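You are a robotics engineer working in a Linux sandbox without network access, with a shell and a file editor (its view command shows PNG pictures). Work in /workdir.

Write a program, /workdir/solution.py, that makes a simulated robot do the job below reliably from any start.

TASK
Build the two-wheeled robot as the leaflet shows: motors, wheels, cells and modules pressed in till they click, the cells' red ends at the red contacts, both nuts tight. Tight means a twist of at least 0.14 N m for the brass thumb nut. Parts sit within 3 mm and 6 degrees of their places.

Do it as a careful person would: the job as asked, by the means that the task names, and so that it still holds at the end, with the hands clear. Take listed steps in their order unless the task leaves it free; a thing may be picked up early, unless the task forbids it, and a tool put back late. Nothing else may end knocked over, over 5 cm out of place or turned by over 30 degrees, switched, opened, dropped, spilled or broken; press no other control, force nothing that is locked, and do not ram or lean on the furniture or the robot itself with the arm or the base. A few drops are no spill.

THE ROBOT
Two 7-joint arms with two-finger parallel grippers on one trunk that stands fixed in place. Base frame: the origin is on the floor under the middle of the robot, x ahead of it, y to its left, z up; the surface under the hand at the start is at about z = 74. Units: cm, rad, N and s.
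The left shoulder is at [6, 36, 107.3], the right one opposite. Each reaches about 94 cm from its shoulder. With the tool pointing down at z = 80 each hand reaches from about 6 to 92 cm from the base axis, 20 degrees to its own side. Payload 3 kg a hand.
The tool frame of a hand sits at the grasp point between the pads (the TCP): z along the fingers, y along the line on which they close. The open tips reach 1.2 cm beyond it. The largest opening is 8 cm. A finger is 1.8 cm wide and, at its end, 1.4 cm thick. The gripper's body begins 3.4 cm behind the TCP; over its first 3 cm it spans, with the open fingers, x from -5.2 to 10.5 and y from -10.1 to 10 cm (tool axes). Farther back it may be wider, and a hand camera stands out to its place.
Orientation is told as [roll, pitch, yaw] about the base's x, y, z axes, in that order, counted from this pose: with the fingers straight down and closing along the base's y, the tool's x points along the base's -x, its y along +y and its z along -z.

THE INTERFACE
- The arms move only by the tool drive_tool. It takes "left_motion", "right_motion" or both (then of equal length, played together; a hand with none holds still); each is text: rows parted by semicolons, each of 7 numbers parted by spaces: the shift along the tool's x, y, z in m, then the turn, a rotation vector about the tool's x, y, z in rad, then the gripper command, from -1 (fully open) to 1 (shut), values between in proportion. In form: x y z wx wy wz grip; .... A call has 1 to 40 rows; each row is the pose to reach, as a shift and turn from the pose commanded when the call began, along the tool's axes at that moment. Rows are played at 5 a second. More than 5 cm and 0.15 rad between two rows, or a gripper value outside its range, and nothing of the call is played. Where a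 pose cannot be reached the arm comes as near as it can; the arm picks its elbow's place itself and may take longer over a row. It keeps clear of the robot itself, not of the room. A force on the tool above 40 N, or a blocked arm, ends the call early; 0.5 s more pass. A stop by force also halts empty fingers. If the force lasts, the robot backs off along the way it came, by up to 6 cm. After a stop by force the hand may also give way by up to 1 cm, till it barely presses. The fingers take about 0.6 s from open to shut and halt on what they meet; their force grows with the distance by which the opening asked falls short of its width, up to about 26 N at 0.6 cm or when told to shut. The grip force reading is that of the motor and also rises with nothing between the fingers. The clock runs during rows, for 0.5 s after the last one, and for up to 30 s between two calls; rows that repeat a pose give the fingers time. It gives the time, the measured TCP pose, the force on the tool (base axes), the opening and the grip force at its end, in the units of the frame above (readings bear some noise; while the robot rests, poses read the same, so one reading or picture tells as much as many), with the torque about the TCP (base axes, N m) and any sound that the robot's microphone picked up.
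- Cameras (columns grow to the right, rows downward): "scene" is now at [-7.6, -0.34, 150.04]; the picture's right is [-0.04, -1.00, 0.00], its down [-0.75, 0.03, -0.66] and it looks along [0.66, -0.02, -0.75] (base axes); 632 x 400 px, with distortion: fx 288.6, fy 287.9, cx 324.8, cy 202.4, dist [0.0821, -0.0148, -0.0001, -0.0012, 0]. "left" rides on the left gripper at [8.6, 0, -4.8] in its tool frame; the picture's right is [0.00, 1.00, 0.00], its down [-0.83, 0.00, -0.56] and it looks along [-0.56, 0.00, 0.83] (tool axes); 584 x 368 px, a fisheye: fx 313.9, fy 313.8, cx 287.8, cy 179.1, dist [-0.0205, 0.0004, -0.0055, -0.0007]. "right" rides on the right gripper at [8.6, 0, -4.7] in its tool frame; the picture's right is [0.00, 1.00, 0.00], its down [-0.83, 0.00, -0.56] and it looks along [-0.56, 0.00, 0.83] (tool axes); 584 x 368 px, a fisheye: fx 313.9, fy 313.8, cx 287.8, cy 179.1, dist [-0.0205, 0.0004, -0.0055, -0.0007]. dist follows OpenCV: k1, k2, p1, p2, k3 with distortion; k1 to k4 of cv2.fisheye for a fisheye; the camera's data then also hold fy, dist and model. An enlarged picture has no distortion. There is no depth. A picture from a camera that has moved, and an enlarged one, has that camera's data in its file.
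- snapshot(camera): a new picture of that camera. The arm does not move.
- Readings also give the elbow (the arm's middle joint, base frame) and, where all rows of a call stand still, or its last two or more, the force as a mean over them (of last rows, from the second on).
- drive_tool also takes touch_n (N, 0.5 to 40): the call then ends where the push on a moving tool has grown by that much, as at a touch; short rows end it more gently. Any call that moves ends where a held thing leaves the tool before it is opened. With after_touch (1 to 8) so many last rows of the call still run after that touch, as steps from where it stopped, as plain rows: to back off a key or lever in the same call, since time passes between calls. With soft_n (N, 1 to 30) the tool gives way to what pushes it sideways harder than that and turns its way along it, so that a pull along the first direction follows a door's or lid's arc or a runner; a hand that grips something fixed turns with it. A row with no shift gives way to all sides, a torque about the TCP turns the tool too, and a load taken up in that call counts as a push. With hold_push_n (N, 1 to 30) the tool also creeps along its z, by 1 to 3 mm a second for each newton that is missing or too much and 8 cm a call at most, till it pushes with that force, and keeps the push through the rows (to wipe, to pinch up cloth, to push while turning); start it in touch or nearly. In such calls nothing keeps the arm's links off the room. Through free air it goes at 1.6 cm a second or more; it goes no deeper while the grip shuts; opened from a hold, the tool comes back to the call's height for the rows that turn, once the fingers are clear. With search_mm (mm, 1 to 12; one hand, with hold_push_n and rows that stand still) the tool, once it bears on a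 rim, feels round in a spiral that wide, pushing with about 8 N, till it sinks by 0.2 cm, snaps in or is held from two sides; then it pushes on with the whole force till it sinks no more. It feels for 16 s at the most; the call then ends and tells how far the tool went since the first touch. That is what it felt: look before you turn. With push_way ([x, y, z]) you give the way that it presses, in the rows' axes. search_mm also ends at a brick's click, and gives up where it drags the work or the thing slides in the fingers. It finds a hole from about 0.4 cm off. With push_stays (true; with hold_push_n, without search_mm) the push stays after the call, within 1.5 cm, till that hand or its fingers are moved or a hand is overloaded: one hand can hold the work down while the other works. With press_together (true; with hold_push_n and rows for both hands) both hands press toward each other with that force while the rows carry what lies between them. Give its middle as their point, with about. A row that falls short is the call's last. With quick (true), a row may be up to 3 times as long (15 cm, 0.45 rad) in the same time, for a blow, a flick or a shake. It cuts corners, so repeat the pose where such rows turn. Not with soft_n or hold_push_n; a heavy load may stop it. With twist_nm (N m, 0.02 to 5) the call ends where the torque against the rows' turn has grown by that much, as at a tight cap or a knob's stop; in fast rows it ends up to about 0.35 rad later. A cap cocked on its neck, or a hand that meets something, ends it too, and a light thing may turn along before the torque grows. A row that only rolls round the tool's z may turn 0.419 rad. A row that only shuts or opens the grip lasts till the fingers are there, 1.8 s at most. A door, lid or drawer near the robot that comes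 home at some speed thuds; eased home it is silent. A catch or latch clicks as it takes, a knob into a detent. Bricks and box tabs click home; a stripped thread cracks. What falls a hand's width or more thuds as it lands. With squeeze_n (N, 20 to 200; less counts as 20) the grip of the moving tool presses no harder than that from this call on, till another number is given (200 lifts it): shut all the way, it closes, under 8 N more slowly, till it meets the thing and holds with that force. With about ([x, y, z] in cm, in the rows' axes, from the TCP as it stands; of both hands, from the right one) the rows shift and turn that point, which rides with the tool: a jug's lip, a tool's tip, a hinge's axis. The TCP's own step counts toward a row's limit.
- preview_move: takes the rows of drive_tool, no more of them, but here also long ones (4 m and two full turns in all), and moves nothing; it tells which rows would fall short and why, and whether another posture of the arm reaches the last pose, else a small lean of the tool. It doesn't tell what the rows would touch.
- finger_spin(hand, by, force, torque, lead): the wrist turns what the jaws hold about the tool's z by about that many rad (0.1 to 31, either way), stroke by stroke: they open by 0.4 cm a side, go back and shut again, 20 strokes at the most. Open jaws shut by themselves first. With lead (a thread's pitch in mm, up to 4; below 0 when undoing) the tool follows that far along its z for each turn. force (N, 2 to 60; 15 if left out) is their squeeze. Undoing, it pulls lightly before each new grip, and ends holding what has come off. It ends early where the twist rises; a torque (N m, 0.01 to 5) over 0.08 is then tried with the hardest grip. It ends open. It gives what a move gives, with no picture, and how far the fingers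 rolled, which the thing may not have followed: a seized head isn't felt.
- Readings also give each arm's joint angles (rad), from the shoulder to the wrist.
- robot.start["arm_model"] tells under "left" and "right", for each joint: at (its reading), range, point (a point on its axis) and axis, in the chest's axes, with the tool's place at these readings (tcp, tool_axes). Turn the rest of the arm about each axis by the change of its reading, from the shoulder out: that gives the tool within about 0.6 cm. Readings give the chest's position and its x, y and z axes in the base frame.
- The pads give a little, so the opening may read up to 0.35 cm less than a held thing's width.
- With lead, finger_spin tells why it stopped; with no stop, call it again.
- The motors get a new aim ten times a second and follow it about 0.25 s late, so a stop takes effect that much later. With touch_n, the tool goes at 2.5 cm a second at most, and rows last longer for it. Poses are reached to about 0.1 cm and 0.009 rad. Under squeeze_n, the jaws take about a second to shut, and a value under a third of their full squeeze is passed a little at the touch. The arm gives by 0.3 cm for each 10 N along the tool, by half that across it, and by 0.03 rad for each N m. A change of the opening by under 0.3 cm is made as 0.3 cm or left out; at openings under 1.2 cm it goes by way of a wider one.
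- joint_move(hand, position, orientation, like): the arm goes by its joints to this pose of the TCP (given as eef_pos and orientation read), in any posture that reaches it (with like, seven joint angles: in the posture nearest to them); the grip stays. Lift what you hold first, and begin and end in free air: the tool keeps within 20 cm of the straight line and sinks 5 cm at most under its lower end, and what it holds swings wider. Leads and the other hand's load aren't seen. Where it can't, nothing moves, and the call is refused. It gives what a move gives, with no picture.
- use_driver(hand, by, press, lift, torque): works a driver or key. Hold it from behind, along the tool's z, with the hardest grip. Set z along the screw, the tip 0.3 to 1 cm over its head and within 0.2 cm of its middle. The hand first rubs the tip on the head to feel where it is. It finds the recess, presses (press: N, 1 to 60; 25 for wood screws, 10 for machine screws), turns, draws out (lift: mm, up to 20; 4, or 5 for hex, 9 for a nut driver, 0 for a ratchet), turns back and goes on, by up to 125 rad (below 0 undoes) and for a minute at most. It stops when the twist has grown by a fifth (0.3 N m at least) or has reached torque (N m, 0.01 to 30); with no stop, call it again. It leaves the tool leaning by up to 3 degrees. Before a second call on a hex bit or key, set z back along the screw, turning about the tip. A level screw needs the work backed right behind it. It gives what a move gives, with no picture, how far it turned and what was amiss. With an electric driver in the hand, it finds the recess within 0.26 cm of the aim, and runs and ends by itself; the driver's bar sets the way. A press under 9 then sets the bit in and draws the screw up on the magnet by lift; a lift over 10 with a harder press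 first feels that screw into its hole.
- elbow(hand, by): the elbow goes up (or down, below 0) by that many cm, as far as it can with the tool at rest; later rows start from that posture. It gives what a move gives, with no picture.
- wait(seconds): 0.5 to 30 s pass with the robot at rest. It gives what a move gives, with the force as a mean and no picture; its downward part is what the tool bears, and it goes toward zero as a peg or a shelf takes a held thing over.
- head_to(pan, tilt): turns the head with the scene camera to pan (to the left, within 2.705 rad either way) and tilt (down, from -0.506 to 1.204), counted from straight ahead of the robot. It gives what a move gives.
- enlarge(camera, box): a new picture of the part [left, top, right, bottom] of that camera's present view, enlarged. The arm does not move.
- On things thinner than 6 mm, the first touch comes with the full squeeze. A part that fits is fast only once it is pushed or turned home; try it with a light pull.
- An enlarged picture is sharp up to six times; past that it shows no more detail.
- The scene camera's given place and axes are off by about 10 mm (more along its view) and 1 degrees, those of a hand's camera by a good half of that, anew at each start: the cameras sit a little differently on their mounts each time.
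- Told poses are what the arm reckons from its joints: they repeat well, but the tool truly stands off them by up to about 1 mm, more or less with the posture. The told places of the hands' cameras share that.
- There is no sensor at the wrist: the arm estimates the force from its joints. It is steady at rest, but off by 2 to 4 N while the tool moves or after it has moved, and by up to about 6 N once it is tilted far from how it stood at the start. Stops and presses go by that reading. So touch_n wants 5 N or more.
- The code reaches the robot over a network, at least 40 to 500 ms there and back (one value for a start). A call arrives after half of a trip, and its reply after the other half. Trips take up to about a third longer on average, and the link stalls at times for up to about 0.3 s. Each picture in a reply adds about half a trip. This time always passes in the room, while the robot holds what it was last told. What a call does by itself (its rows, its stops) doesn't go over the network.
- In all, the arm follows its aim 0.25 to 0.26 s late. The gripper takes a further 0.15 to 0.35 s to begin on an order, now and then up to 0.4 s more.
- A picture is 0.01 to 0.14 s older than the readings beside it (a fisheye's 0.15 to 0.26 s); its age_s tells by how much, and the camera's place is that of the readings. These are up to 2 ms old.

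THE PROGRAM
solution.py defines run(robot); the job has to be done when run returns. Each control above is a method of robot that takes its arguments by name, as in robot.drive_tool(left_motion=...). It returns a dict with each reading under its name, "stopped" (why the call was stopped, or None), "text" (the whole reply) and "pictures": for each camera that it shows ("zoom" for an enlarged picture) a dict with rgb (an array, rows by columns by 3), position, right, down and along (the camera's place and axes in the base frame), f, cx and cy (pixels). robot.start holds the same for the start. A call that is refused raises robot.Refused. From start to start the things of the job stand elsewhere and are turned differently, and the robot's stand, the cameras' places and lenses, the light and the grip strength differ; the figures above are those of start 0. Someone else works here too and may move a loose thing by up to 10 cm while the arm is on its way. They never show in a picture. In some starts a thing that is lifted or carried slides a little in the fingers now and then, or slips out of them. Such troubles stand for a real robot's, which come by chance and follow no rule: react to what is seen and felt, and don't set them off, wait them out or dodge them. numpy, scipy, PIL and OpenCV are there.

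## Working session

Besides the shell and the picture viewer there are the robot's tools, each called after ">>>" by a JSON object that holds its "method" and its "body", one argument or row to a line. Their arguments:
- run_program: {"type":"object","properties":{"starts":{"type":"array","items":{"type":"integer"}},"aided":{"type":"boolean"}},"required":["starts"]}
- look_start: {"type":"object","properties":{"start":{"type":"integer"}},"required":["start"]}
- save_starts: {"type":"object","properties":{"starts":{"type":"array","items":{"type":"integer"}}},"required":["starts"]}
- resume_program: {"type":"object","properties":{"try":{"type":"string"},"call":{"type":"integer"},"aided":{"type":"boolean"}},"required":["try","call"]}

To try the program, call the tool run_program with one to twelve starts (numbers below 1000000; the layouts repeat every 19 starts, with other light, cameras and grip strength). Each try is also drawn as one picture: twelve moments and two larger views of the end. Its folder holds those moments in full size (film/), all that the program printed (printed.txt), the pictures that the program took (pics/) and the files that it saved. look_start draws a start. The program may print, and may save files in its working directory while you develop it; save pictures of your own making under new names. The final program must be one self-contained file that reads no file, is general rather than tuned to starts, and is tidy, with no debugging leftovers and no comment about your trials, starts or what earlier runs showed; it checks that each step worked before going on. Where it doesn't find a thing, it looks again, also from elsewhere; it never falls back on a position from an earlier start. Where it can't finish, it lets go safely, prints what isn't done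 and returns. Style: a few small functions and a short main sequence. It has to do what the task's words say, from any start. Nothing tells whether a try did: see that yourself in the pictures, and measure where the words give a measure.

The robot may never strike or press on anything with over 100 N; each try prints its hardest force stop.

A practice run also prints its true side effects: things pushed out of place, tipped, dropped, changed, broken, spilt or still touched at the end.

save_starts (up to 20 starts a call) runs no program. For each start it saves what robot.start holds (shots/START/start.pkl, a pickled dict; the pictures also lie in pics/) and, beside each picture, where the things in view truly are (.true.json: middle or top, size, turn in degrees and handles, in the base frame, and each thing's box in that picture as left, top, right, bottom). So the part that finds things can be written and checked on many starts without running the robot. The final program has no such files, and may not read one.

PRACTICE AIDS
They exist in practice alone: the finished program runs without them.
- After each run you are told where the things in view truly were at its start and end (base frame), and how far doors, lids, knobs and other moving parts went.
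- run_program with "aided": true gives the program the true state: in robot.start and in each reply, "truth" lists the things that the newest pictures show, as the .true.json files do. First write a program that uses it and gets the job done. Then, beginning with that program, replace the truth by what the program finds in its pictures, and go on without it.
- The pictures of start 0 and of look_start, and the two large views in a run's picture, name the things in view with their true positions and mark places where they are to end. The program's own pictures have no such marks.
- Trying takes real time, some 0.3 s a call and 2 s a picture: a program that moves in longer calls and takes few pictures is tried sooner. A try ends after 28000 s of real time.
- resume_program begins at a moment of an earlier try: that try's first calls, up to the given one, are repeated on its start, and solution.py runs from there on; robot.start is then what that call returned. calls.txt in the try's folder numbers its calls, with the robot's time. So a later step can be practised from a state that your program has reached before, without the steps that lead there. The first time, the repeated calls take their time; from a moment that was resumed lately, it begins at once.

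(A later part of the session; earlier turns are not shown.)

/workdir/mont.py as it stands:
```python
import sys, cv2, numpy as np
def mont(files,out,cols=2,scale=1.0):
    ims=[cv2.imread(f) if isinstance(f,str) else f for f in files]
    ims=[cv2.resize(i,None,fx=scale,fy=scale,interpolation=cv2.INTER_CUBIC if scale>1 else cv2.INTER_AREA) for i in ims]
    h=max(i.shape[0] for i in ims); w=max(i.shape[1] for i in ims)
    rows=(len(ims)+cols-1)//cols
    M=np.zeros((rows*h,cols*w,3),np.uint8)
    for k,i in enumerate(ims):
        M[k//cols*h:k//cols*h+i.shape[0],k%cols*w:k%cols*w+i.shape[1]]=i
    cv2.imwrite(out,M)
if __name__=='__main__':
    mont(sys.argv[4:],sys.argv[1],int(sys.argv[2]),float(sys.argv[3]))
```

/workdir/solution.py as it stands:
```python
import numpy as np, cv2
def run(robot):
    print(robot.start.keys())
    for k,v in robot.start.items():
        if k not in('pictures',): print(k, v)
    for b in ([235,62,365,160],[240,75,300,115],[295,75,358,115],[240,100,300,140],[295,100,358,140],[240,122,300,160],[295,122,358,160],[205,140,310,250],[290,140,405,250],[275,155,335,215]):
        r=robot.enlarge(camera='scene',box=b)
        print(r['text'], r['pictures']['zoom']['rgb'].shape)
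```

View /workdir/v/a.png

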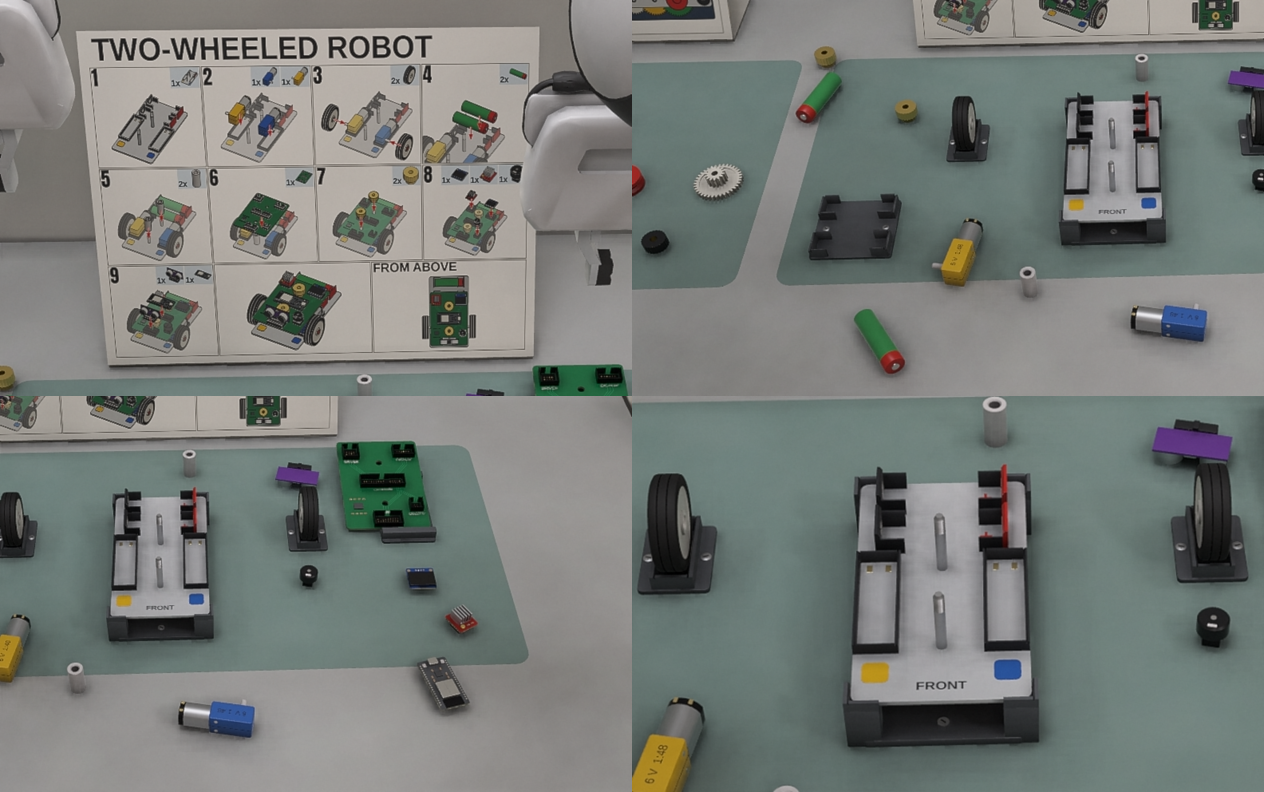

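```bash
cd /workdir; python3 - <<'E'
import cv2, json
from mont import mont
ims=[cv2.imread(f'shots/{i}/pics/000_scene.png')[60:300,130:520] for i in range(19)]
for i,im in enumerate(ims): cv2.putText(im,str(i),(5,20),0,0.7,(0,0,255),2)
mont(ims[:9],'v/a.png',3,1.3); mont(ims[9:],'v/b.png',3,1.3)
for i in range(19):
    t=json.load(open(f'shots/{i}/pics/000_scene.true.json'))['things']
    print(i,len(t))
    print('   ',' | '.join(f"{x['name'][:10]} {x['centre'][0]},{x['centre'][1]},{x['centre'][2]} y{x['yaw']:.0f} t{x['tilt']}" for x in t))
E
```

```text
0 16
    tall space 81.4,1.0,75.4 y143 t0 | tall space 52.0,11.6,75.4 y-16 t0 | carrier de 77.7,-19.6,75.5 y-90 t7 | yellow dri 56.1,17.9,75.1 y-102 t0 | drive whee 71.5,19.0,77.0 y90 t90 | blue drive 47.5,-0.9,75.1 y-11 t0 | drive whee 71.5,-11.0,77.0 y90 t90 | long batte 46.4,24.1,74.9 y-146 t0 | long batte 78.1,35.3,74.9 y161 t0 | brass thum 75.6,25.7,74.8 y-127 t0 | brass thum 84.7,35.8,74.8 y134 t0 | buzzer mod 64.5,-10.5,74.9 y-103 t0 | main contr 50.8,-21.5,74.6 y14 t0 | motor driv 58.3,-24.6,75.0 y-61 t0 | screen mod 63.9,-21.7,74.6 y-90 t0 | distance s 79.7,-10.7,74.8 y-103 t90
1 16
    tall space 42.9,23.2,75.4 y43 t0 | tall space 76.2,0.3,75.4 y-68 t0 | carrier de 70.5,-26.8,75.7 y-84 t0 | yellow dri 49.3,12.1,75.1 y50 t0 | drive whee 66.5,14.0,77.0 y90 t90 | blue drive 40.3,-7.0,75.1 y69 t0 | drive whee 66.5,-16.0,77.0 y90 t90 | long batte 39.9,11.9,74.9 y2 t0 | long batte 57.3,23.5,75.2 y-90 t0 | brass thum 73.5,8.8,74.8 y-177 t0 | brass thum 61.6,26.1,74.8 y-156 t0 | buzzer mod 77.9,-4.5,74.9 y-45 t0 | main contr 60.3,-41.3,74.6 y28 t0 | motor driv 51.5,-32.4,75.0 y-118 t0 | screen mod 47.4,-8.7,74.6 y104 t0 | distance s 58.7,15.0,74.8 y-29 t90
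2 16
    tall space 43.5,25.3,75.4 y-129 t0 | tall space 78.9,4.3,75.4 y114 t0 | carrier de 75.5,-25.1,75.7 y-95 t0 | yellow dri 54.3,12.1,75.1 y75 t0 | drive whee 71.5,14.0,77.0 y90 t90 | blue drive 59.5,-14.4,75.1 y-163 t0 | drive whee 71.5,-16.0,77.0 y90 t90 | long batte 38.9,12.5,74.9 y116 t0 | long batte 68.0,22.6,74.9 y129 t0 | brass thum 63.5,10.4,74.8 y22 t0 | brass thum 87.9,25.4,74.8 y-64 t0 | buzzer mod 79.2,-2.0,74.9 y39 t0 | main contr 44.3,-30.4,74.6 y150 t0 | motor driv 55.9,-29.5,75.0 y179 t0 | screen mod 53.5,-18.7,74.6 y-44 t0 | distance s 49.5,-1.2,74.8 y154 t90
3 16
    tall space 67.9,16.1,75.4 y94 t0 | tall space 52.9,30.0,75.4 y-72 t0 | carrier de 75.7,-31.5,75.7 y-85 t0 | yellow dri 47.1,-5.0,75.1 y110 t0 | drive whee 71.5,9.0,77.0 y90 t90 | blue drive 67.8,-15.3,75.1 y-100 t0 | drive whee 71.5,-21.0,77.0 y90 t90 | long batte 60.4,8.8,74.9 y-177 t0 | long batte 73.9,16.9,74.9 y-167 t0 | brass thum 82.4,9.1,74.8 y-71 t0 | brass thum 83.4,24.0,74.8 y-65 t0 | buzzer mod 80.8,-8.0,74.9 y65 t0 | main contr 45.9,-32.7,74.6 y118 t0 | motor driv 53.7,-27.7,75.0 y-105 t0 | screen mod 77.8,-13.9,74.6 y-172 t0 | distance s 60.0,-15.7,74.8 y112 t90
4 16
    tall space 48.8,18.6,75.4 y168 t0 | tall space 78.2,25.7,75.4 y-82 t0 | carrier de 67.5,-24.7,75.5 y-96 t7 | yellow dri 58.7,11.8,75.1 y52 t0 | drive whee 66.5,14.0,77.0 y90 t90 | blue drive 44.2,-4.4,75.1 y-171 t0 | drive whee 66.5,-16.0,77.0 y90 t90 | long batte 44.1,28.5,74.9 y3 t0 | long batte 54.0,32.8,74.9 y93 t0 | brass thum 66.2,20.1,74.8 y56 t0 | brass thum 61.4,28.7,74.8 y-32 t0 | buzzer mod 78.1,-8.1,74.9 y-2 t0 | main contr 40.9,-13.0,74.6 y81 t0 | motor driv 49.3,-16.9,75.0 y34 t0 | screen mod 52.0,-22.8,74.6 y42 t0 | distance s 36.3,-28.4,74.8 y103 t90
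5 16
    tall space 78.6,-13.5,75.4 y159 t0 | tall space 57.9,6.9,75.4 y-129 t0 | carrier de 70.6,-25.1,75.7 y-94 t0 | yellow dri 37.5,5.3,75.1 y-121 t0 | drive whee 66.5,14.0,77.0 y90 t90 | blue drive 56.7,-14.6,75.1 y115 t0 | drive whee 66.5,-16.0,77.0 y90 t90 | long batte 40.9,30.0,74.9 y-113 t0 | long batte 46.6,5.5,74.9 y-59 t0 | brass thum 78.5,16.6,74.8 y-35 t0 | brass thum 79.0,30.5,74.8 y-104 t0 | buzzer mod 76.1,-7.3,74.9 y43 t0 | main contr 38.3,-18.7,74.6 y-119 t0 | motor driv 45.4,-29.5,75.0 y-96 t0 | screen mod 51.4,-22.6,74.6 y-54 t0 | distance s 41.4,-4.7,74.8 y-60 t90
6 16
    tall space 76.2,46.1,75.4 y-45 t0 | tall space 81.0,43.6,75.4 y-41 t0 | carrier de 75.3,-18.0,75.7 y-76 t0 | yellow dri 55.0,20.1,75.1 y-148 t0 | drive whee 71.5,24.0,77.0 y90 t90 | blue drive 49.9,4.9,75.1 y-35 t0 | drive whee 71.5,-6.0,77.0 y90 t90 | long batte 57.7,33.5,75.2 y-90 t0 | long batte 73.7,30.8,74.9 y-135 t0 | brass thum 80.8,16.6,74.8 y-3 t0 | brass thum 78.8,38.8,74.8 y156 t0 | buzzer mod 78.7,-0.8,74.9 y18 t0 | main contr 49.5,-15.0,74.6 y-40 t0 | motor driv 64.8,-28.5,75.0 y65 t0 | screen mod 60.8,-17.7,74.6 y-38 t0 | distance s 79.2,4.6,74.8 y29 t90
7 16
    tall space 75.2,5.6,75.4 y24 t0 | tall space 79.1,5.1,75.4 y-58 t0 | carrier de 70.2,-26.1,75.7 y-106 t0 | yellow dri 44.5,3.2,75.1 y108 t0 | drive whee 66.5,14.0,77.0 y90 t90 | blue drive 54.6,-10.5,75.1 y-23 t0 | drive whee 66.5,-16.0,77.0 y90 t90 | long batte 52.7,23.5,75.2 y-90 t0 | long batte 69.9,31.8,74.9 y-149 t0 | brass thum 72.2,17.8,74.8 y26 t0 | brass thum 84.7,26.7,74.8 y85 t0 | buzzer mod 68.3,-10.3,74.9 y52 t0 | main contr 51.6,-20.0,74.6 y-68 t0 | motor driv 58.8,-29.2,75.0 y-14 t0 | screen mod 49.3,-12.2,74.6 y-109 t0 | distance s 53.4,-31.0,74.8 y-172 t90
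8 16
    tall space 83.3,22.3,75.4 y98 t0 | tall space 47.6,28.3,75.4 y26 t0 | carrier de 75.5,-22.3,75.7 y-99 t0 | yellow dri 56.8,19.6,75.1 y23 t0 | drive whee 71.5,19.0,77.0 y90 t90 | blue drive 61.7,-6.6,75.1 y-142 t0 | drive whee 71.5,-11.0,77.0 y90 t90 | long batte 45.5,15.3,74.9 y-144 t0 | long batte 65.9,13.2,74.9 y172 t0 | brass thum 73.6,27.6,74.8 y-165 t0 | brass thum 87.1,31.4,74.8 y146 t0 | buzzer mod 81.5,2.4,74.9 y56 t0 | main contr 47.0,-30.5,74.6 y53 t0 | motor driv 68.8,-31.0,75.0 y-123 t0 | screen mod 62.1,-14.6,74.6 y48 t0 | distance s 63.3,18.6,74.8 y143 t90
9 16
    tall space 79.9,24.5,75.4 y50 t0 | tall space 72.9,14.0,75.4 y18 t0 | carrier de 80.0,-31.5,75.7 y-90 t0 | yellow dri 65.1,8.2,75.1 y-178 t0 | drive whee 76.5,9.0,77.0 y90 t90 | blue drive 66.3,-17.5,75.1 y-25 t0 | drive whee 76.5,-21.0,77.0 y90 t90 | long batte 44.7,7.0,74.9 y109 t0 | long batte 67.3,18.5,75.2 y-90 t0 | brass thum 79.1,2.4,74.8 y-145 t0 | brass thum 78.2,14.7,74.8 y77 t0 | buzzer mod 82.3,-15.8,74.9 y-119 t0 | main contr 66.6,-28.5,74.6 y67 t0 | motor driv 75.2,-40.5,75.0 y-26 t0 | screen mod 59.4,-28.0,74.6 y-14 t0 | distance s 52.7,-35.3,74.8 y128 t90
10 16
    tall space 79.6,15.1,75.4 y-10 t0 | tall space 53.5,9.8,75.4 y-109 t0 | carrier de 72.8,-30.1,75.5 y-91 t7 | yellow dri 43.2,-6.8,75.1 y-131 t0 | drive whee 66.5,9.0,77.0 y90 t90 | blue drive 58.8,-13.9,75.1 y78 t0 | drive whee 66.5,-21.0,77.0 y90 t90 | long batte 52.7,18.5,75.2 y-90 t0 | long batte 57.3,18.5,75.2 y-90 t0 | brass thum 61.3,23.8,74.8 y58 t0 | brass thum 70.8,24.5,74.8 y-93 t0 | buzzer mod 81.2,-15.8,74.9 y-19 t0 | main contr 39.0,-22.0,74.6 y169 t0 | motor driv 59.7,-35.9,75.0 y168 t0 | screen mod 59.0,-25.5,74.6 y-74 t0 | distance s 42.6,-13.7,74.8 y-173 t90
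11 16
    tall space 76.7,29.4,75.4 y-33 t0 | tall space 42.3,9.3,75.4 y-169 t0 | carrier de 70.7,-26.7,75.7 y-88 t0 | yellow dri 52.4,11.1,75.1 y165 t0 | drive whee 66.5,14.0,77.0 y90 t90 | blue drive 47.8,-0.5,75.1 y147 t0 | drive whee 66.5,-16.0,77.0 y90 t90 | long batte 39.6,17.6,74.9 y18 t0 | long batte 45.1,33.5,74.9 y152 t0 | brass thum 82.2,24.7,74.8 y108 t0 | brass thum 68.7,29.5,74.8 y-12 t0 | buzzer mod 65.2,6.3,74.9 y-168 t0 | main contr 50.4,-27.5,74.6 y19 t0 | motor driv 51.2,-15.5,75.0 y120 t0 | screen mod 60.0,-17.3,74.6 y32 t0 | distance s 30.3,-24.6,74.8 y110 t90
12 16
    tall space 51.4,14.2,75.4 y180 t0 | tall space 71.6,2.6,75.4 y166 t0 | carrier de 75.0,-33.7,75.7 y-84 t0 | yellow dri 49.0,-7.7,75.1 y-163 t0 | drive whee 71.5,9.0,77.0 y90 t90 | blue drive 53.4,-24.1,75.1 y123 t0 | drive whee 71.5,-21.0,77.0 y90 t90 | long batte 46.0,21.0,74.9 y22 t0 | long batte 64.3,10.1,74.9 y-131 t0 | brass thum 82.3,9.2,74.8 y-40 t0 | brass thum 74.5,15.4,74.8 y-113 t0 | buzzer mod 83.1,-8.3,74.9 y-21 t0 | main contr 41.6,-36.1,74.6 y-30 t0 | motor driv 62.4,-35.4,75.0 y10 t0 | screen mod 73.3,-14.3,74.6 y-83 t0 | distance s 61.0,-16.7,74.8 y147 t90
13 16
    tall space 71.7,20.0,75.4 y143 t0 | tall space 72.2,8.7,75.4 y-14 t0 | carrier de 75.0,-27.1,75.7 y-78 t0 | yellow dri 54.0,8.1,75.1 y-127 t0 | drive whee 71.5,14.0,77.0 y90 t90 | blue drive 63.3,-12.4,75.1 y-128 t0 | drive whee 71.5,-16.0,77.0 y90 t90 | long batte 57.7,23.5,75.2 y-90 t0 | long batte 71.4,24.2,74.9 y-6 t0 | brass thum 78.4,17.5,74.8 y-62 t0 | brass thum 82.8,25.2,74.8 y-81 t0 | buzzer mod 77.1,-8.7,74.9 y54 t0 | main contr 47.7,-30.7,74.6 y1 t0 | motor driv 58.5,-19.1,75.0 y76 t0 | screen mod 54.6,-12.3,74.6 y142 t0 | distance s 47.8,-12.7,74.8 y-35 t90
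14 16
    tall space 47.6,4.0,75.4 y-139 t0 | tall space 38.4,27.0,75.4 y-143 t0 | carrier de 72.1,-20.6,75.5 y-89 t7 | yellow dri 51.6,15.7,75.1 y64 t0 | drive whee 71.5,19.0,77.0 y90 t90 | blue drive 51.5,-7.8,75.1 y-58 t0 | drive whee 71.5,-11.0,77.0 y90 t90 | long batte 41.3,21.9,74.9 y18 t0 | long batte 79.0,14.7,74.9 y-4 t0 | brass thum 80.3,8.5,74.8 y-85 t0 | brass thum 68.4,24.7,74.8 y-119 t0 | buzzer mod 82.2,0.5,74.9 y51 t0 | main contr 57.3,-26.7,74.6 y148 t0 | motor driv 66.0,-29.1,75.0 y-161 t0 | screen mod 51.2,-15.1,74.6 y-165 t0 | distance s 84.0,-30.2,74.8 y100 t90
15 16
    tall space 51.3,-21.2,75.4 y108 t0 | tall space 78.1,-14.2,75.4 y58 t0 | carrier de 74.5,-36.6,75.7 y-92 t0 | yellow dri 51.4,-0.3,75.1 y-171 t0 | drive whee 71.5,4.0,77.0 y90 t90 | blue drive 48.1,-26.3,75.1 y-66 t0 | drive whee 71.5,-26.0,77.0 y90 t90 | long batte 45.6,14.6,74.9 y176 t0 | long batte 63.2,5.0,74.9 y-165 t0 | brass thum 74.4,-1.7,74.8 y46 t0 | brass thum 73.3,17.5,74.8 y-83 t0 | buzzer mod 80.8,-19.9,74.9 y-25 t0 | main contr 48.1,-34.4,74.6 y22 t0 | motor driv 50.1,-49.1,75.0 y63 t0 | screen mod 60.8,-26.4,74.6 y-67 t0 | distance s 57.7,-19.5,74.8 y-6 t90
16 16
    tall space 78.1,-16.0,75.4 y-60 t0 | tall space 53.1,5.0,75.4 y137 t0 | carrier de 76.1,-31.0,75.4 y-83 t10 | yellow dri 45.5,5.6,75.1 y132 t0 | drive whee 71.5,14.0,77.0 y90 t90 | blue drive 50.6,-10.1,75.1 y-9 t0 | drive whee 71.5,-16.0,77.0 y90 t90 | long batte 51.9,22.9,74.9 y-101 t0 | long batte 59.0,15.0,74.9 y24 t0 | brass thum 81.5,17.2,74.8 y-174 t0 | brass thum 74.2,7.8,74.8 y30 t0 | buzzer mod 81.5,-6.8,74.9 y47 t0 | main contr 47.8,-23.3,74.6 y56 t0 | motor driv 64.0,-31.7,75.0 y171 t0 | screen mod 62.7,-18.9,74.6 y138 t0 | distance s 59.4,-10.8,74.8 y-128 t90
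17 16
    tall space 45.6,23.1,75.4 y-132 t0 | tall space 76.3,41.2,75.4 y-107 t0 | carrier de 71.0,-15.9,75.7 y-90 t0 | yellow dri 57.6,20.9,75.1 y-136 t0 | drive whee 66.5,24.0,77.0 y90 t90 | blue drive 53.0,-1.7,75.1 y35 t0 | drive whee 66.5,-6.0,77.0 y90 t90 | long batte 52.7,33.5,75.2 y-90 t0 | long batte 56.6,41.9,74.9 y169 t0 | brass thum 78.1,23.7,74.8 y115 t0 | brass thum 72.2,30.7,74.8 y-32 t0 | buzzer mod 71.7,0.5,74.9 y-113 t0 | main contr 38.4,-11.6,74.6 y92 t0 | motor driv 55.7,-17.7,75.0 y49 t0 | screen mod 47.3,-11.1,74.6 y-99 t0 | distance s 47.0,14.4,74.8 y75 t90
18 16
    tall space 66.9,17.9,75.4 y-68 t0 | tall space 72.0,31.0,75.4 y-3 t0 | carrier de 71.3,-20.7,75.5 y-67 t9 | yellow dri 52.1,20.3,75.1 y-132 t0 | drive whee 66.5,24.0,77.0 y90 t90 | blue drive 53.9,-7.0,75.1 y68 t0 | drive whee 66.5,-6.0,77.0 y90 t90 | long batte 42.3,23.0,74.9 y-173 t0 | long batte 57.3,33.5,75.2 y-90 t0 | brass thum 75.3,22.0,74.8 y68 t0 | brass thum 66.0,42.2,74.8 y-23 t0 | buzzer mod 65.7,-0.2,74.9 y-109 t0 | main contr 54.5,-32.7,74.6 y-72 t0 | motor driv 46.6,-9.6,75.0 y-116 t0 | screen mod 58.8,-15.7,74.6 y25 t0 | distance s 81.9,-13.0,74.8 y88 t90
```

View /workdir/v/a.png

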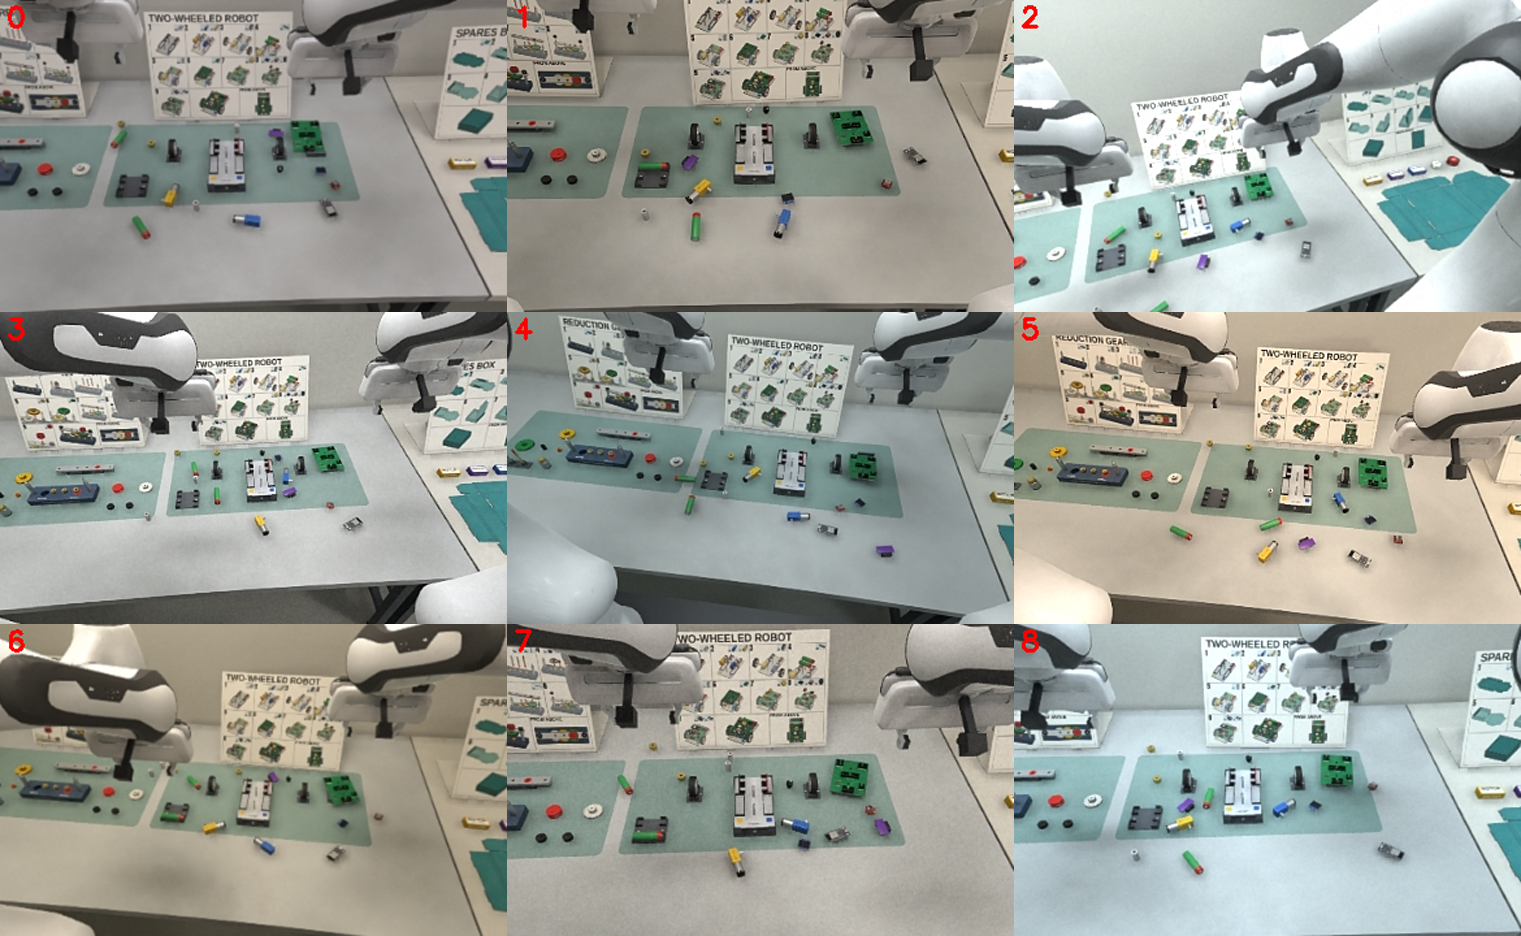

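View /workdir/v/b.png

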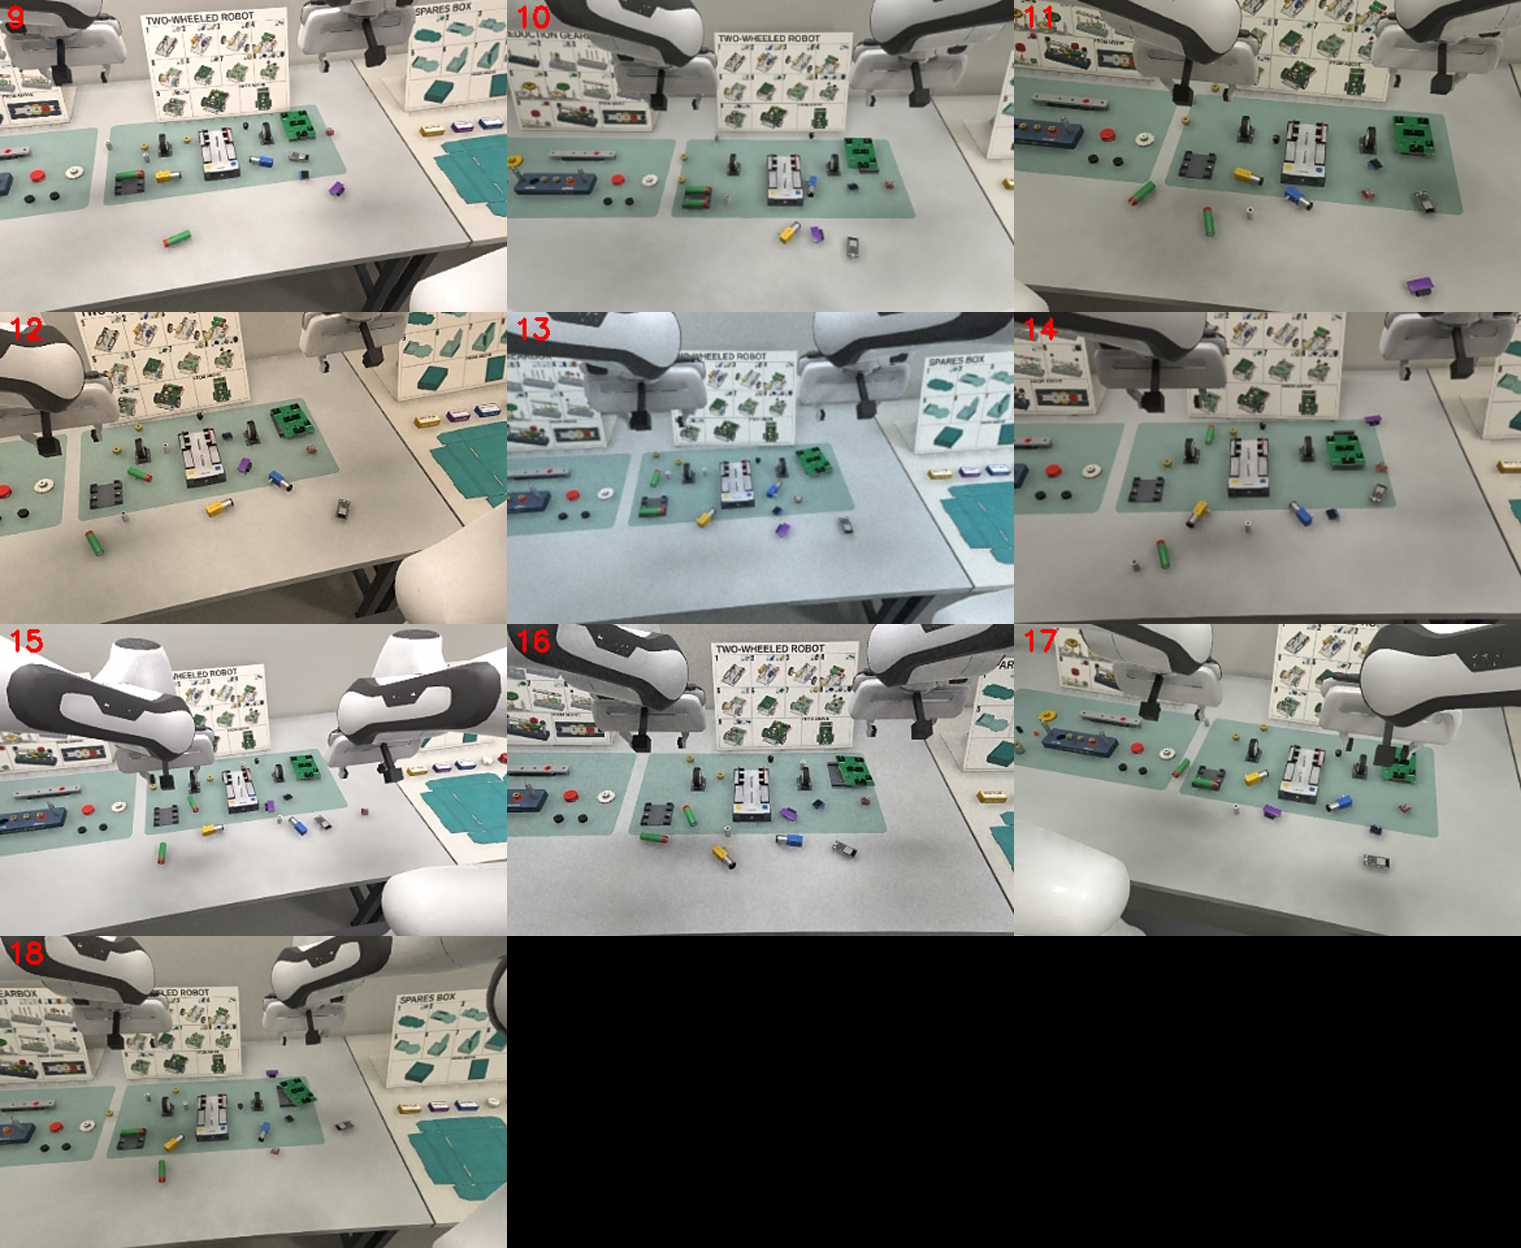

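```bash
cd /workdir; mkdir -p dev; cat > dev/lib0.py <<'E'
import numpy as np, cv2, os, sys, time
from scipy.spatial.transform import Rotation as Rot
R0=np.diag([-1.,1,-1])
def rpy(r=0,p=0,y=0): return Rot.from_euler('xyz',[r,p,y]).as_matrix()@R0
class Arm:
    def __init__(s,robot,side):
        s.r=robot; s.side=side; s.last=robot.start; s.sync(); s.g=1-2*robot.start[side+'_grip_width']/8
        s.g=float(np.clip(s.g,-1,1))
    def meas(s):
        return np.array(s.last[s.side+'_eef_pos'],float), rpy(*s.last[s.side+'_orientation'])
    def sync(s): s.p,s.R=s.meas()
    def rows(s,p,R,g,step=4.0,turn=0.14,hold=0):
        d=s.R.T@(np.array(p,float)-s.p); w=Rot.from_matrix(s.R.T@R).as_rotvec()
        n=int(max(1,np.ceil(np.linalg.norm(d)/step),np.ceil(np.linalg.norm(w)/turn)))
        rows=[list(d*k/n/100)+list(w*k/n)+[g] for k in range(1,n+1)]
        return rows+[rows[-1]]*hold
    def go(s,p=None,R=None,g=None,step=4.0,turn=0.14,hold=0,**kw):
        p=s.p if p is None else np.array(p,float); R=s.R if R is None else R
        if g is not None: s.g=g
        rows=s.rows(p,R,s.g,step,turn,hold)
        t=';'.join(' '.join(f'{v:.6f}' for v in r) for r in rows)
        s.last=s.r.drive_tool(**{s.side+'_motion':t},**kw)
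        s.p,s.R=p,R
        if s.last['stopped']: s.sync()
        return s.last
    def show(s,tag=''):
        l=s.last;k=s.side
        print(tag,'t',l['time'],'pos',l[k+'_eef_pos'],'ori',l[k+'_orientation'],'F',l[k+'_wrist_force'],'T',l[k+'_ft_torque'],'w',l[k+'_grip_width'],l[k+'_gripper_force'],'stop',l['stopped'])
    def zoom(s,pt,half):
        pic=s.r.snapshot(camera=s.side)['pictures'][s.side]
        u,v=project(pic,pt)
        return s.r.enlarge(camera=s.side,box=[int(u-half*584/368),int(v-half),int(u+half*584/368),int(v+half)])
def project(pic,P):
    d=np.array(P,float)-pic['position']
    x,y,z=d@np.array(pic['right']),d@np.array(pic['down']),d@np.array(pic['along'])
    a,b=x/z,y/z; r=np.hypot(a,b)+1e-12
    k=pic.get('dist')
    if pic.get('model')=='fisheye':
        th=np.arctan(r); s=th*(1+k[0]*th**2+k[1]*th**4+k[2]*th**6+k[3]*th**8)/r
    elif k is not None: s=1+k[0]*r**2+k[1]*r**4
    else: s=1
    return np.array([pic['f']*a*s+pic['cx'],pic.get('fy',pic['f'])*b*s+pic['cy']])
E
cat > dev/t.py <<'E'
def run(robot):
    print(os.getcwd(), os.path.exists('/workdir/dev/lib0.py'), os.cpu_count())
    R=Arm(robot,'right'); L=Arm(robot,'left')
    t=time.time()
    r=L.go([55,38,110]); print(time.time()-t); print(r['text']); print(r['pictures'].keys())
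    r=R.go([68,0,102],rpy(0,-0.5,0)); R.show()
    r=robot.snapshot(camera='right'); print(r['text'],{k:v for k,v in r['pictures']['right'].items() if k!='rgb'})
    for b in ([150,40,450,230],):
        t=time.time()
        r=robot.enlarge(camera='right',box=b); print(time.time()-t, r['text'],{k:v for k,v in r['pictures']['zoom'].items() if k!='rgb'})
E
cat dev/lib0.py dev/t.py > solution.py
```

```text
(no output)
```

>>> {"method": "run_program", "body": {
  "starts": [0],
  "aided": true
}}

```text
start 0: the program ran to its end; ended at 4 s after 4 calls; force stops 0; side effects: none; picture: runs/003_start0/film.png
truly, at the start (base frame, cm): tall spacer middle [81.4, 1.0, 75.4], turned 143.0 degrees; tall spacer middle [52.0, 11.6, 75.4], turned -16.0 degrees; carrier deck middle [77.7, -19.6, 75.5], turned -90.0 degrees; yellow drive motor middle [56.1, 17.9, 75.1], turned -102.0 degrees; drive wheel middle [71.5, 19.0, 77.0], turned 90.0 degrees; blue drive motor middle [47.5, -0.9, 75.1], turned -11.0 degrees; drive wheel middle [71.5, -11.0, 77.0], turned 90.0 degrees; long battery cell middle [46.4, 24.1, 74.9], turned -146.0 degrees; long battery cell middle [78.1, 35.3, 74.9], turned 161.0 degrees; brass thumb nut middle [75.6, 25.7, 74.8], turned -127.0 degrees; brass thumb nut middle [84.7, 35.8, 74.8], turned 134.0 degrees; buzzer module middle [64.5, -10.5, 74.9], turned -103.0 degrees; main controller module middle [50.8, -21.5, 74.6], turned 14.0 degrees; motor driver module middle [58.3, -24.6, 75.0], turned -61.0 degrees; screen module middle [63.9, -21.7, 74.6], turned -90.0 degrees; distance sensor middle [79.7, -10.7, 74.8], turned -103.0 degrees
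truly, at the end (base frame, cm): tall spacer middle [81.4, 1.0, 75.4], turned 143.0 degrees; tall spacer middle [52.0, 11.6, 75.4], turned -16.0 degrees; carrier deck middle [77.7, -19.6, 75.5], turned -90.0 degrees; yellow drive motor middle [56.1, 17.9, 75.1], turned -102.0 degrees; drive wheel middle [71.5, 19.0, 77.0], turned 90.0 degrees; blue drive motor middle [47.5, -0.9, 75.1], turned -11.0 degrees; drive wheel middle [71.5, -11.0, 77.0], turned 90.0 degrees; long battery cell middle [46.4, 24.1, 74.9], turned -146.0 degrees; long battery cell middle [78.1, 35.3, 74.9], turned 161.0 degrees; brass thumb nut middle [75.6, 25.7, 74.8], turned -127.0 degrees; brass thumb nut middle [84.7, 35.8, 74.8], turned 134.0 degrees; buzzer module middle [64.5, -10.5, 74.9], turned -103.0 degrees; main controller module middle [50.8, -21.5, 74.6], turned 14.0 degrees; motor driver module middle [58.3, -24.6, 75.0], turned -61.0 degrees; screen module middle [63.9, -21.7, 74.6], turned -90.0 degrees; distance sensor middle [79.7, -10.7, 74.8], turned -103.0 degrees
/workdir/runs/003_start0 True 2
0.6348235607147217
time: 1.4
left_eef_pos: [55.01, 37.97, 109.95]
left_orientation: [-0.004, -0.001, 0.002]
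left_wrist_force: [-0.1, -2.6, 1.3]
left_ft_torque: [0.29, -0.01, 0.04]
left_grip_width: 8.01
left_gripper_force: 0.0
left_joint angles: [-0.009, -0.194, -0.031, 2.213, -0.003, 1.121, -0.037]
left_elbow: [8.0, 36.31, 139.89]
right_eef_pos: [57.73, -18.99, 105.32]
right_orientation: [0.0, 0.0, 0.0]
right_wrist_force: [1.1, 1.2, 1.7]
right_ft_torque: [-0.28, 0.04, -0.02]
right_grip_width: 8.01
right_gripper_force: 0.1
right_joint angles: [0.244, 0.009, 0.073, 2.107, 0.0, 1.026, 0.318]
right_elbow: [14.1, -33.4, 138.78]
left joints allow a turn about the tool's z of: [3.665, -2.094]
chest position: [0.03, 0.01, 107.3]
chest axes: [[1.0, 0.0, -0.0002], [0.0, 1.0, 0.0001], [0.0002, -0.0001, 1.0]]
head pan, tilt: [-0.038, 0.852]
dict_keys([])
 t 3.2 pos [67.92, -0.04, 102.05] ori [0.0, -0.497, -0.005] F [0.5, 1.5, 2.1] T [0.04, 0.12, -0.11] w 8.01 0.1 stop None
taken {'position': array([5.8180e+01, 1.0000e-01, 1.0204e+02]), 'right': array([ 4.4e-03,  1.0e+00, -5.0e-04]), 'down': array([ 0.4579, -0.0016,  0.889 ]), 'along': array([ 0.889 , -0.0041, -0.4579]), 'f': 313.9, 'cx': 287.8, 'cy': 179.1, 'fy': 313.8, 'dist': array([-0.0205,  0.0004, -0.0055, -0.0007]), 'model': 'fisheye', 'age_s': 0.209}
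0.6423037052154541 1.64 times; it has an f, cx and cy of its own {'position': array([5.8180e+01, 5.0000e-02, 1.0202e+02]), 'right': array([4.e-03, 1.e+00, 2.e-04]), 'down': array([ 0.457 , -0.002 ,  0.8894]), 'along': array([ 0.8894, -0.0034, -0.4571]), 'f': 514.2, 'cx': 263.1, 'cy': 382.7, 'age_s': 0.182}
```

```bash
cd /workdir; ls runs/003_start0/pics; p=runs/003_start0/pics; python3 mont.py v/a.png 2 1 $p/*_right.png $p/*zoom.png
```

```text
000_left.json
000_left.png
000_right.json
000_right.png
000_scene.json
000_scene.png
003_right.json
003_right.png
004_zoom.json
004_zoom.png
```

View /workdir/v/a.png

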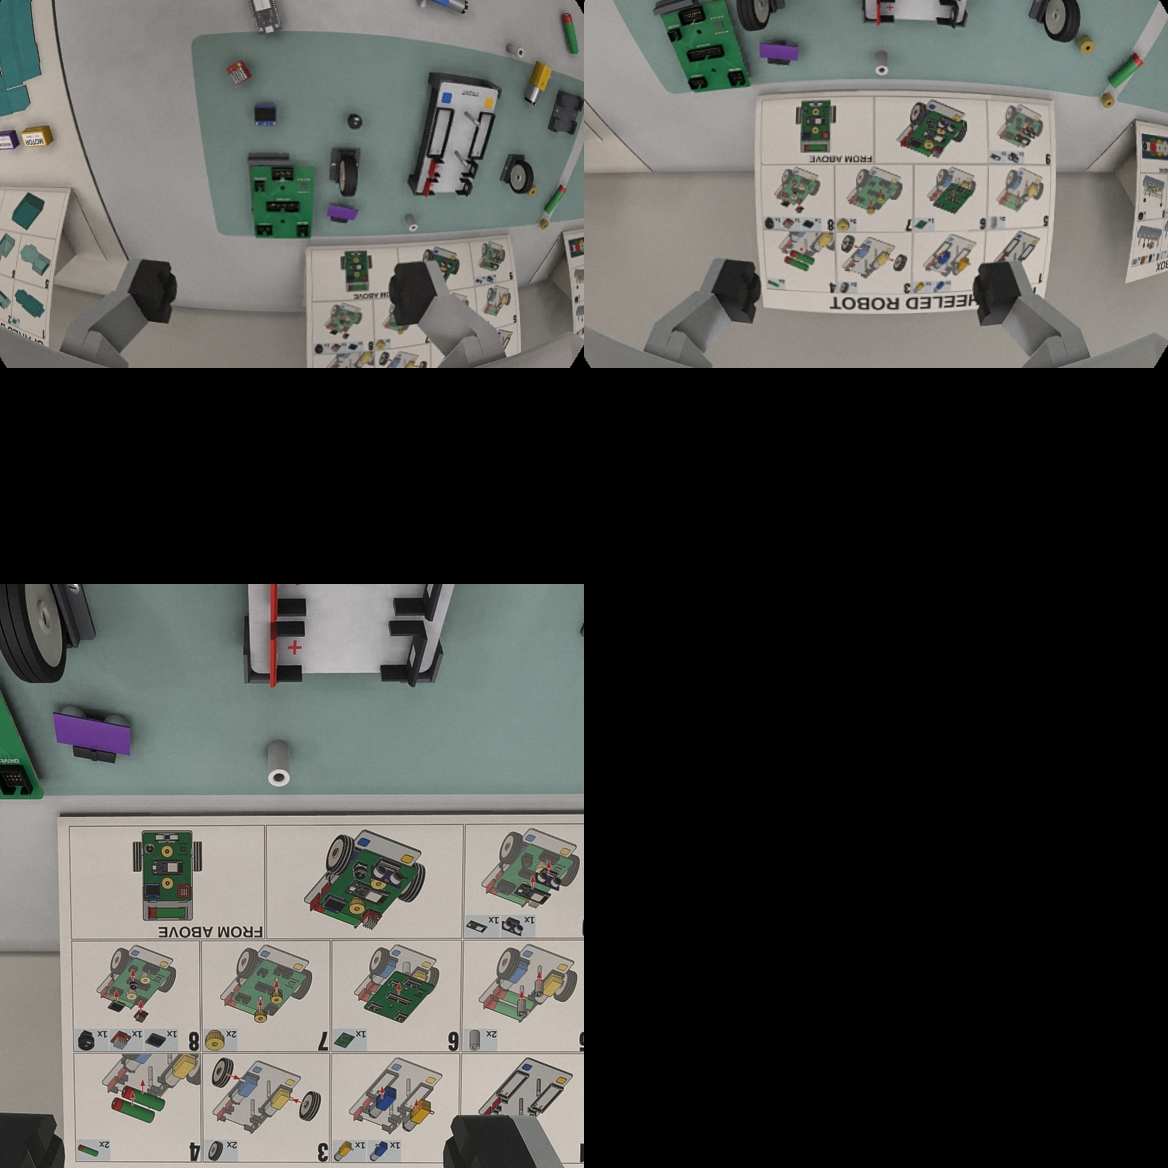

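```bash
cd /workdir; cat > dev/t.py <<'E'
def run(robot):
    R=Arm(robot,'right'); L=Arm(robot,'left')
    r=L.go([55,38,110])
    r=R.go([68,0,102],rpy(0,-0.5,0),hold=3); R.show()
    def z(u,v,h): 
        r=robot.enlarge(camera='right',box=[u-h,v-h,u+h,v+h]); p=r['pictures']['zoom']; print(r['text'],p['rgb'].shape,p['f'],p['cx'],p['cy'])
    for (u,v) in [(232,128),(355,130),(437,135),(212,195),(290,195),(370,195),(435,195),(212,258),(290,258),(365,258)]:
        z(u,v,38)
    def look(P,half,yaw=0,pitch=0.6,d=18):
        # camera looks at P from distance d
        Rt=rpy(0,pitch,yaw)
        along=Rt@np.array([-0.56,0,0.83]); cam=np.array(P)-along*d
        p=cam-Rt@np.array([8.6,0,-4.7])
        R.go(p,Rt,hold=3); R.show()
        z(288,179,half)
    look([68.5,4,77],110,d=26)
    look([68.5,4,77],110,pitch=0,d=26)
    look([68.5,4,77],110,pitch=-0.1,yaw=1.2,d=26)
    look([77.7,-19.6,75.5],95,d=26)
    look([77.7,-19.6,75.5],95,pitch=-0.2,d=26)
    look([71.5,-11,77],60,pitch=-0.2,yaw=1.2,d=22)
    look([79.7,-10.7,74.8],45,d=22,pitch=0.4)
    look([64.5,-10.5,74.9],30,d=22,pitch=0.6)
    look([64.5,-10.5,74.9],30,d=22,pitch=-0.3)
    look([63.9,-21.7,74.6],30,d=22,pitch=0.6)
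    look([63.9,-21.7,74.6],30,d=22,pitch=-0.3)
    look([58.3,-24.6,75],30,d=22,pitch=0.6)
    look([58.3,-24.6,75],30,d=22,pitch=-0.3)
    look([50.8,-21.5,74.6],50,d=22,pitch=0.6)
    look([50.8,-21.5,74.6],50,d=22,pitch=-0.3)
    look([47.5,-0.9,75.1],55,d=22,pitch=0.6)
    look([47.5,-0.9,75.1],55,d=22,pitch=-0.3)
    look([47.5,-0.9,75.1],55,d=22,pitch=-0.3,yaw=1.2)
E
cat dev/lib0.py dev/t.py > solution.py
```

```text
(no output)
```

>>> {"method": "run_program", "body": {
  "starts": [0]
}}

```text
start 0: the program ran to its end; ended at 57 s after 48 calls; force stops 0; side effects: none; picture: runs/004_start0/film.png
truly, at the start (base frame, cm): tall spacer middle [81.4, 1.0, 75.4], turned 143.0 degrees; tall spacer middle [52.0, 11.6, 75.4], turned -16.0 degrees; carrier deck middle [77.7, -19.6, 75.5], turned -90.0 degrees; yellow drive motor middle [56.1, 17.9, 75.1], turned -102.0 degrees; drive wheel middle [71.5, 19.0, 77.0], turned 90.0 degrees; blue drive motor middle [47.5, -0.9, 75.1], turned -11.0 degrees; drive wheel middle [71.5, -11.0, 77.0], turned 90.0 degrees; long battery cell middle [46.4, 24.1, 74.9], turned -146.0 degrees; long battery cell middle [78.1, 35.3, 74.9], turned 161.0 degrees; brass thumb nut middle [75.6, 25.7, 74.8], turned -127.0 degrees; brass thumb nut middle [84.7, 35.8, 74.8], turned 134.0 degrees; buzzer module middle [64.5, -10.5, 74.9], turned -103.0 degrees; main controller module middle [50.8, -21.5, 74.6], turned 14.0 degrees; motor driver module middle [58.3, -24.6, 75.0], turned -61.0 degrees; screen module middle [63.9, -21.7, 74.6], turned -90.0 degrees; distance sensor middle [79.7, -10.7, 74.8], turned -103.0 degrees
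truly, at the end (base frame, cm): tall spacer middle [81.4, 1.0, 75.4], turned 143.0 degrees; tall spacer middle [52.0, 11.6, 75.4], turned -16.0 degrees; carrier deck middle [77.7, -19.6, 75.5], turned -90.0 degrees; yellow drive motor middle [56.1, 17.9, 75.1], turned -102.0 degrees; drive wheel middle [71.5, 19.0, 77.0], turned 90.0 degrees; blue drive motor middle [47.5, -0.9, 75.1], turned -11.0 degrees; drive wheel middle [71.5, -11.0, 77.0], turned 90.0 degrees; long battery cell middle [46.4, 24.1, 74.9], turned -146.0 degrees; long battery cell middle [78.1, 35.3, 74.9], turned 161.0 degrees; brass thumb nut middle [75.6, 25.7, 74.8], turned -127.0 degrees; brass thumb nut middle [84.7, 35.8, 74.8], turned 134.0 degrees; buzzer module middle [64.5, -10.5, 74.9], turned -103.0 degrees; main controller module middle [50.8, -21.5, 74.6], turned 14.0 degrees; motor driver module middle [55.9, -31.3, 75.0], turned -63.0 degrees; screen module middle [63.9, -21.7, 74.6], turned -90.0 degrees; distance sensor middle [79.7, -10.7, 74.8], turned -103.0 degrees
 it has an f, cx and cy of its own (584, 584, 3) 1487.1 290.8 292.1
 t 25.3 pos [80.3, -11.52, 94.79] ori [0.0, -0.009, 0.047] F [-0.6, 2.3, -0.3] T [-0.19, 0.0, -0.04] w 8.01 0.1 stop None
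6.40 times; it has an f, cx and cy of its own (584, 584, 3) 2007.9 290.5 292.2
 t 27.5 pos [69.04, -11.9, 89.33] ori [0.0, 0.187, 0.047] F [-0.4, 2.3, 1.7] T [-0.18, -0.15, -0.05] w 8.01 0.1 stop None
6.94 times; it has an f, cx and cy of its own (584, 584, 3) 2178.6 290.3 292.3
 t 32.4 pos [58.44, -12.35, 83.19] ori [-0.004, -0.71, 0.049] F [-0.2, 3.4, 1.4] T [-0.13, 0.11, -0.42] w 8.01 0.1 stop None
6.94 times; it has an f, cx and cy of its own (584, 584, 3) 2178.6 290.3 292.3
 t 35.1 pos [69.16, -23.05, 88.85] ori [-0.003, 0.191, 0.044] F [-0.4, 3.0, 1.7] T [-0.4, -0.05, -0.08] w 8.01 0.0 stop None
6.94 times; it has an f, cx and cy of its own (584, 584, 3) 2178.6 290.3 292.3
 t 37.9 pos [58.59, -23.58, 82.63] ori [-0.002, -0.707, 0.044] F [0.0, 1.9, 0.9] T [0.03, 0.07, -0.05] w 8.01 0.0 stop None
6.94 times; it has an f, cx and cy of its own (584, 584, 3) 2178.6 290.3 292.3
 t 40.6 pos [64.0, -26.18, 86.91] ori [-0.002, 0.192, 0.046] F [0.0, 1.3, 0.6] T [-0.21, 0.14, 0.15] w 8.01 0.1 stop None
6.94 times; it has an f, cx and cy of its own (584, 584, 3) 2178.6 290.3 292.3
 t 43.5 pos [53.46, -26.65, 80.83] ori [0.0, -0.711, 0.044] F [-0.3, 1.1, 0.0] T [0.08, -0.16, -0.09] w 8.01 0.1 stop None
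6.94 times; it has an f, cx and cy of its own (584, 584, 3) 2178.6 290.3 292.3
 t 46.3 pos [57.13, -23.42, 83.63] ori [-0.005, 0.192, 0.044] F [-1.8, 2.1, 1.0] T [-0.13, -0.2, 0.04] w 8.01 0.0 stop None
5.73 times; it has an f, cx and cy of its own (584, 584, 3) 1798.0 290.6 292.6
 t 49.3 pos [46.6, -23.92, 77.48] ori [-0.009, -0.714, 0.051] F [-0.1, 3.8, 1.5] T [-0.12, 0.11, -0.19] w 8.01 0.1 stop None
5.73 times; it has an f, cx and cy of its own (584, 584, 3) 1798.0 290.6 292.6
 t 52.7 pos [53.01, -3.02, 82.75] ori [-0.002, 0.19, 0.042] F [-0.5, 1.5, -0.9] T [-0.05, -0.16, -0.04] w 8.01 0.1 stop None
5.19 times; it has an f, cx and cy of its own (584, 584, 3) 1629.8 290.7 292.5
 t 55.4 pos [42.4, -3.49, 76.57] ori [-0.002, -0.71, 0.051] F [-1.7, 1.3, 1.3] T [-0.06, -0.1, -0.08] w 8.01 0.0 stop None
5.19 times; it has an f, cx and cy of its own (584, 584, 3) 1629.8 290.7 292.5
 t 56.8 pos [43.61, -5.21, 77.09] ori [-0.156, -0.686, 0.42] F [-1.6, 3.1, 1.4] T [-0.2, -0.11, -0.28] w 8.01 0.0 stop None
5.19 times; it has an f, cx and cy of its own (584, 584, 3) 1629.8 290.7 292.5
```

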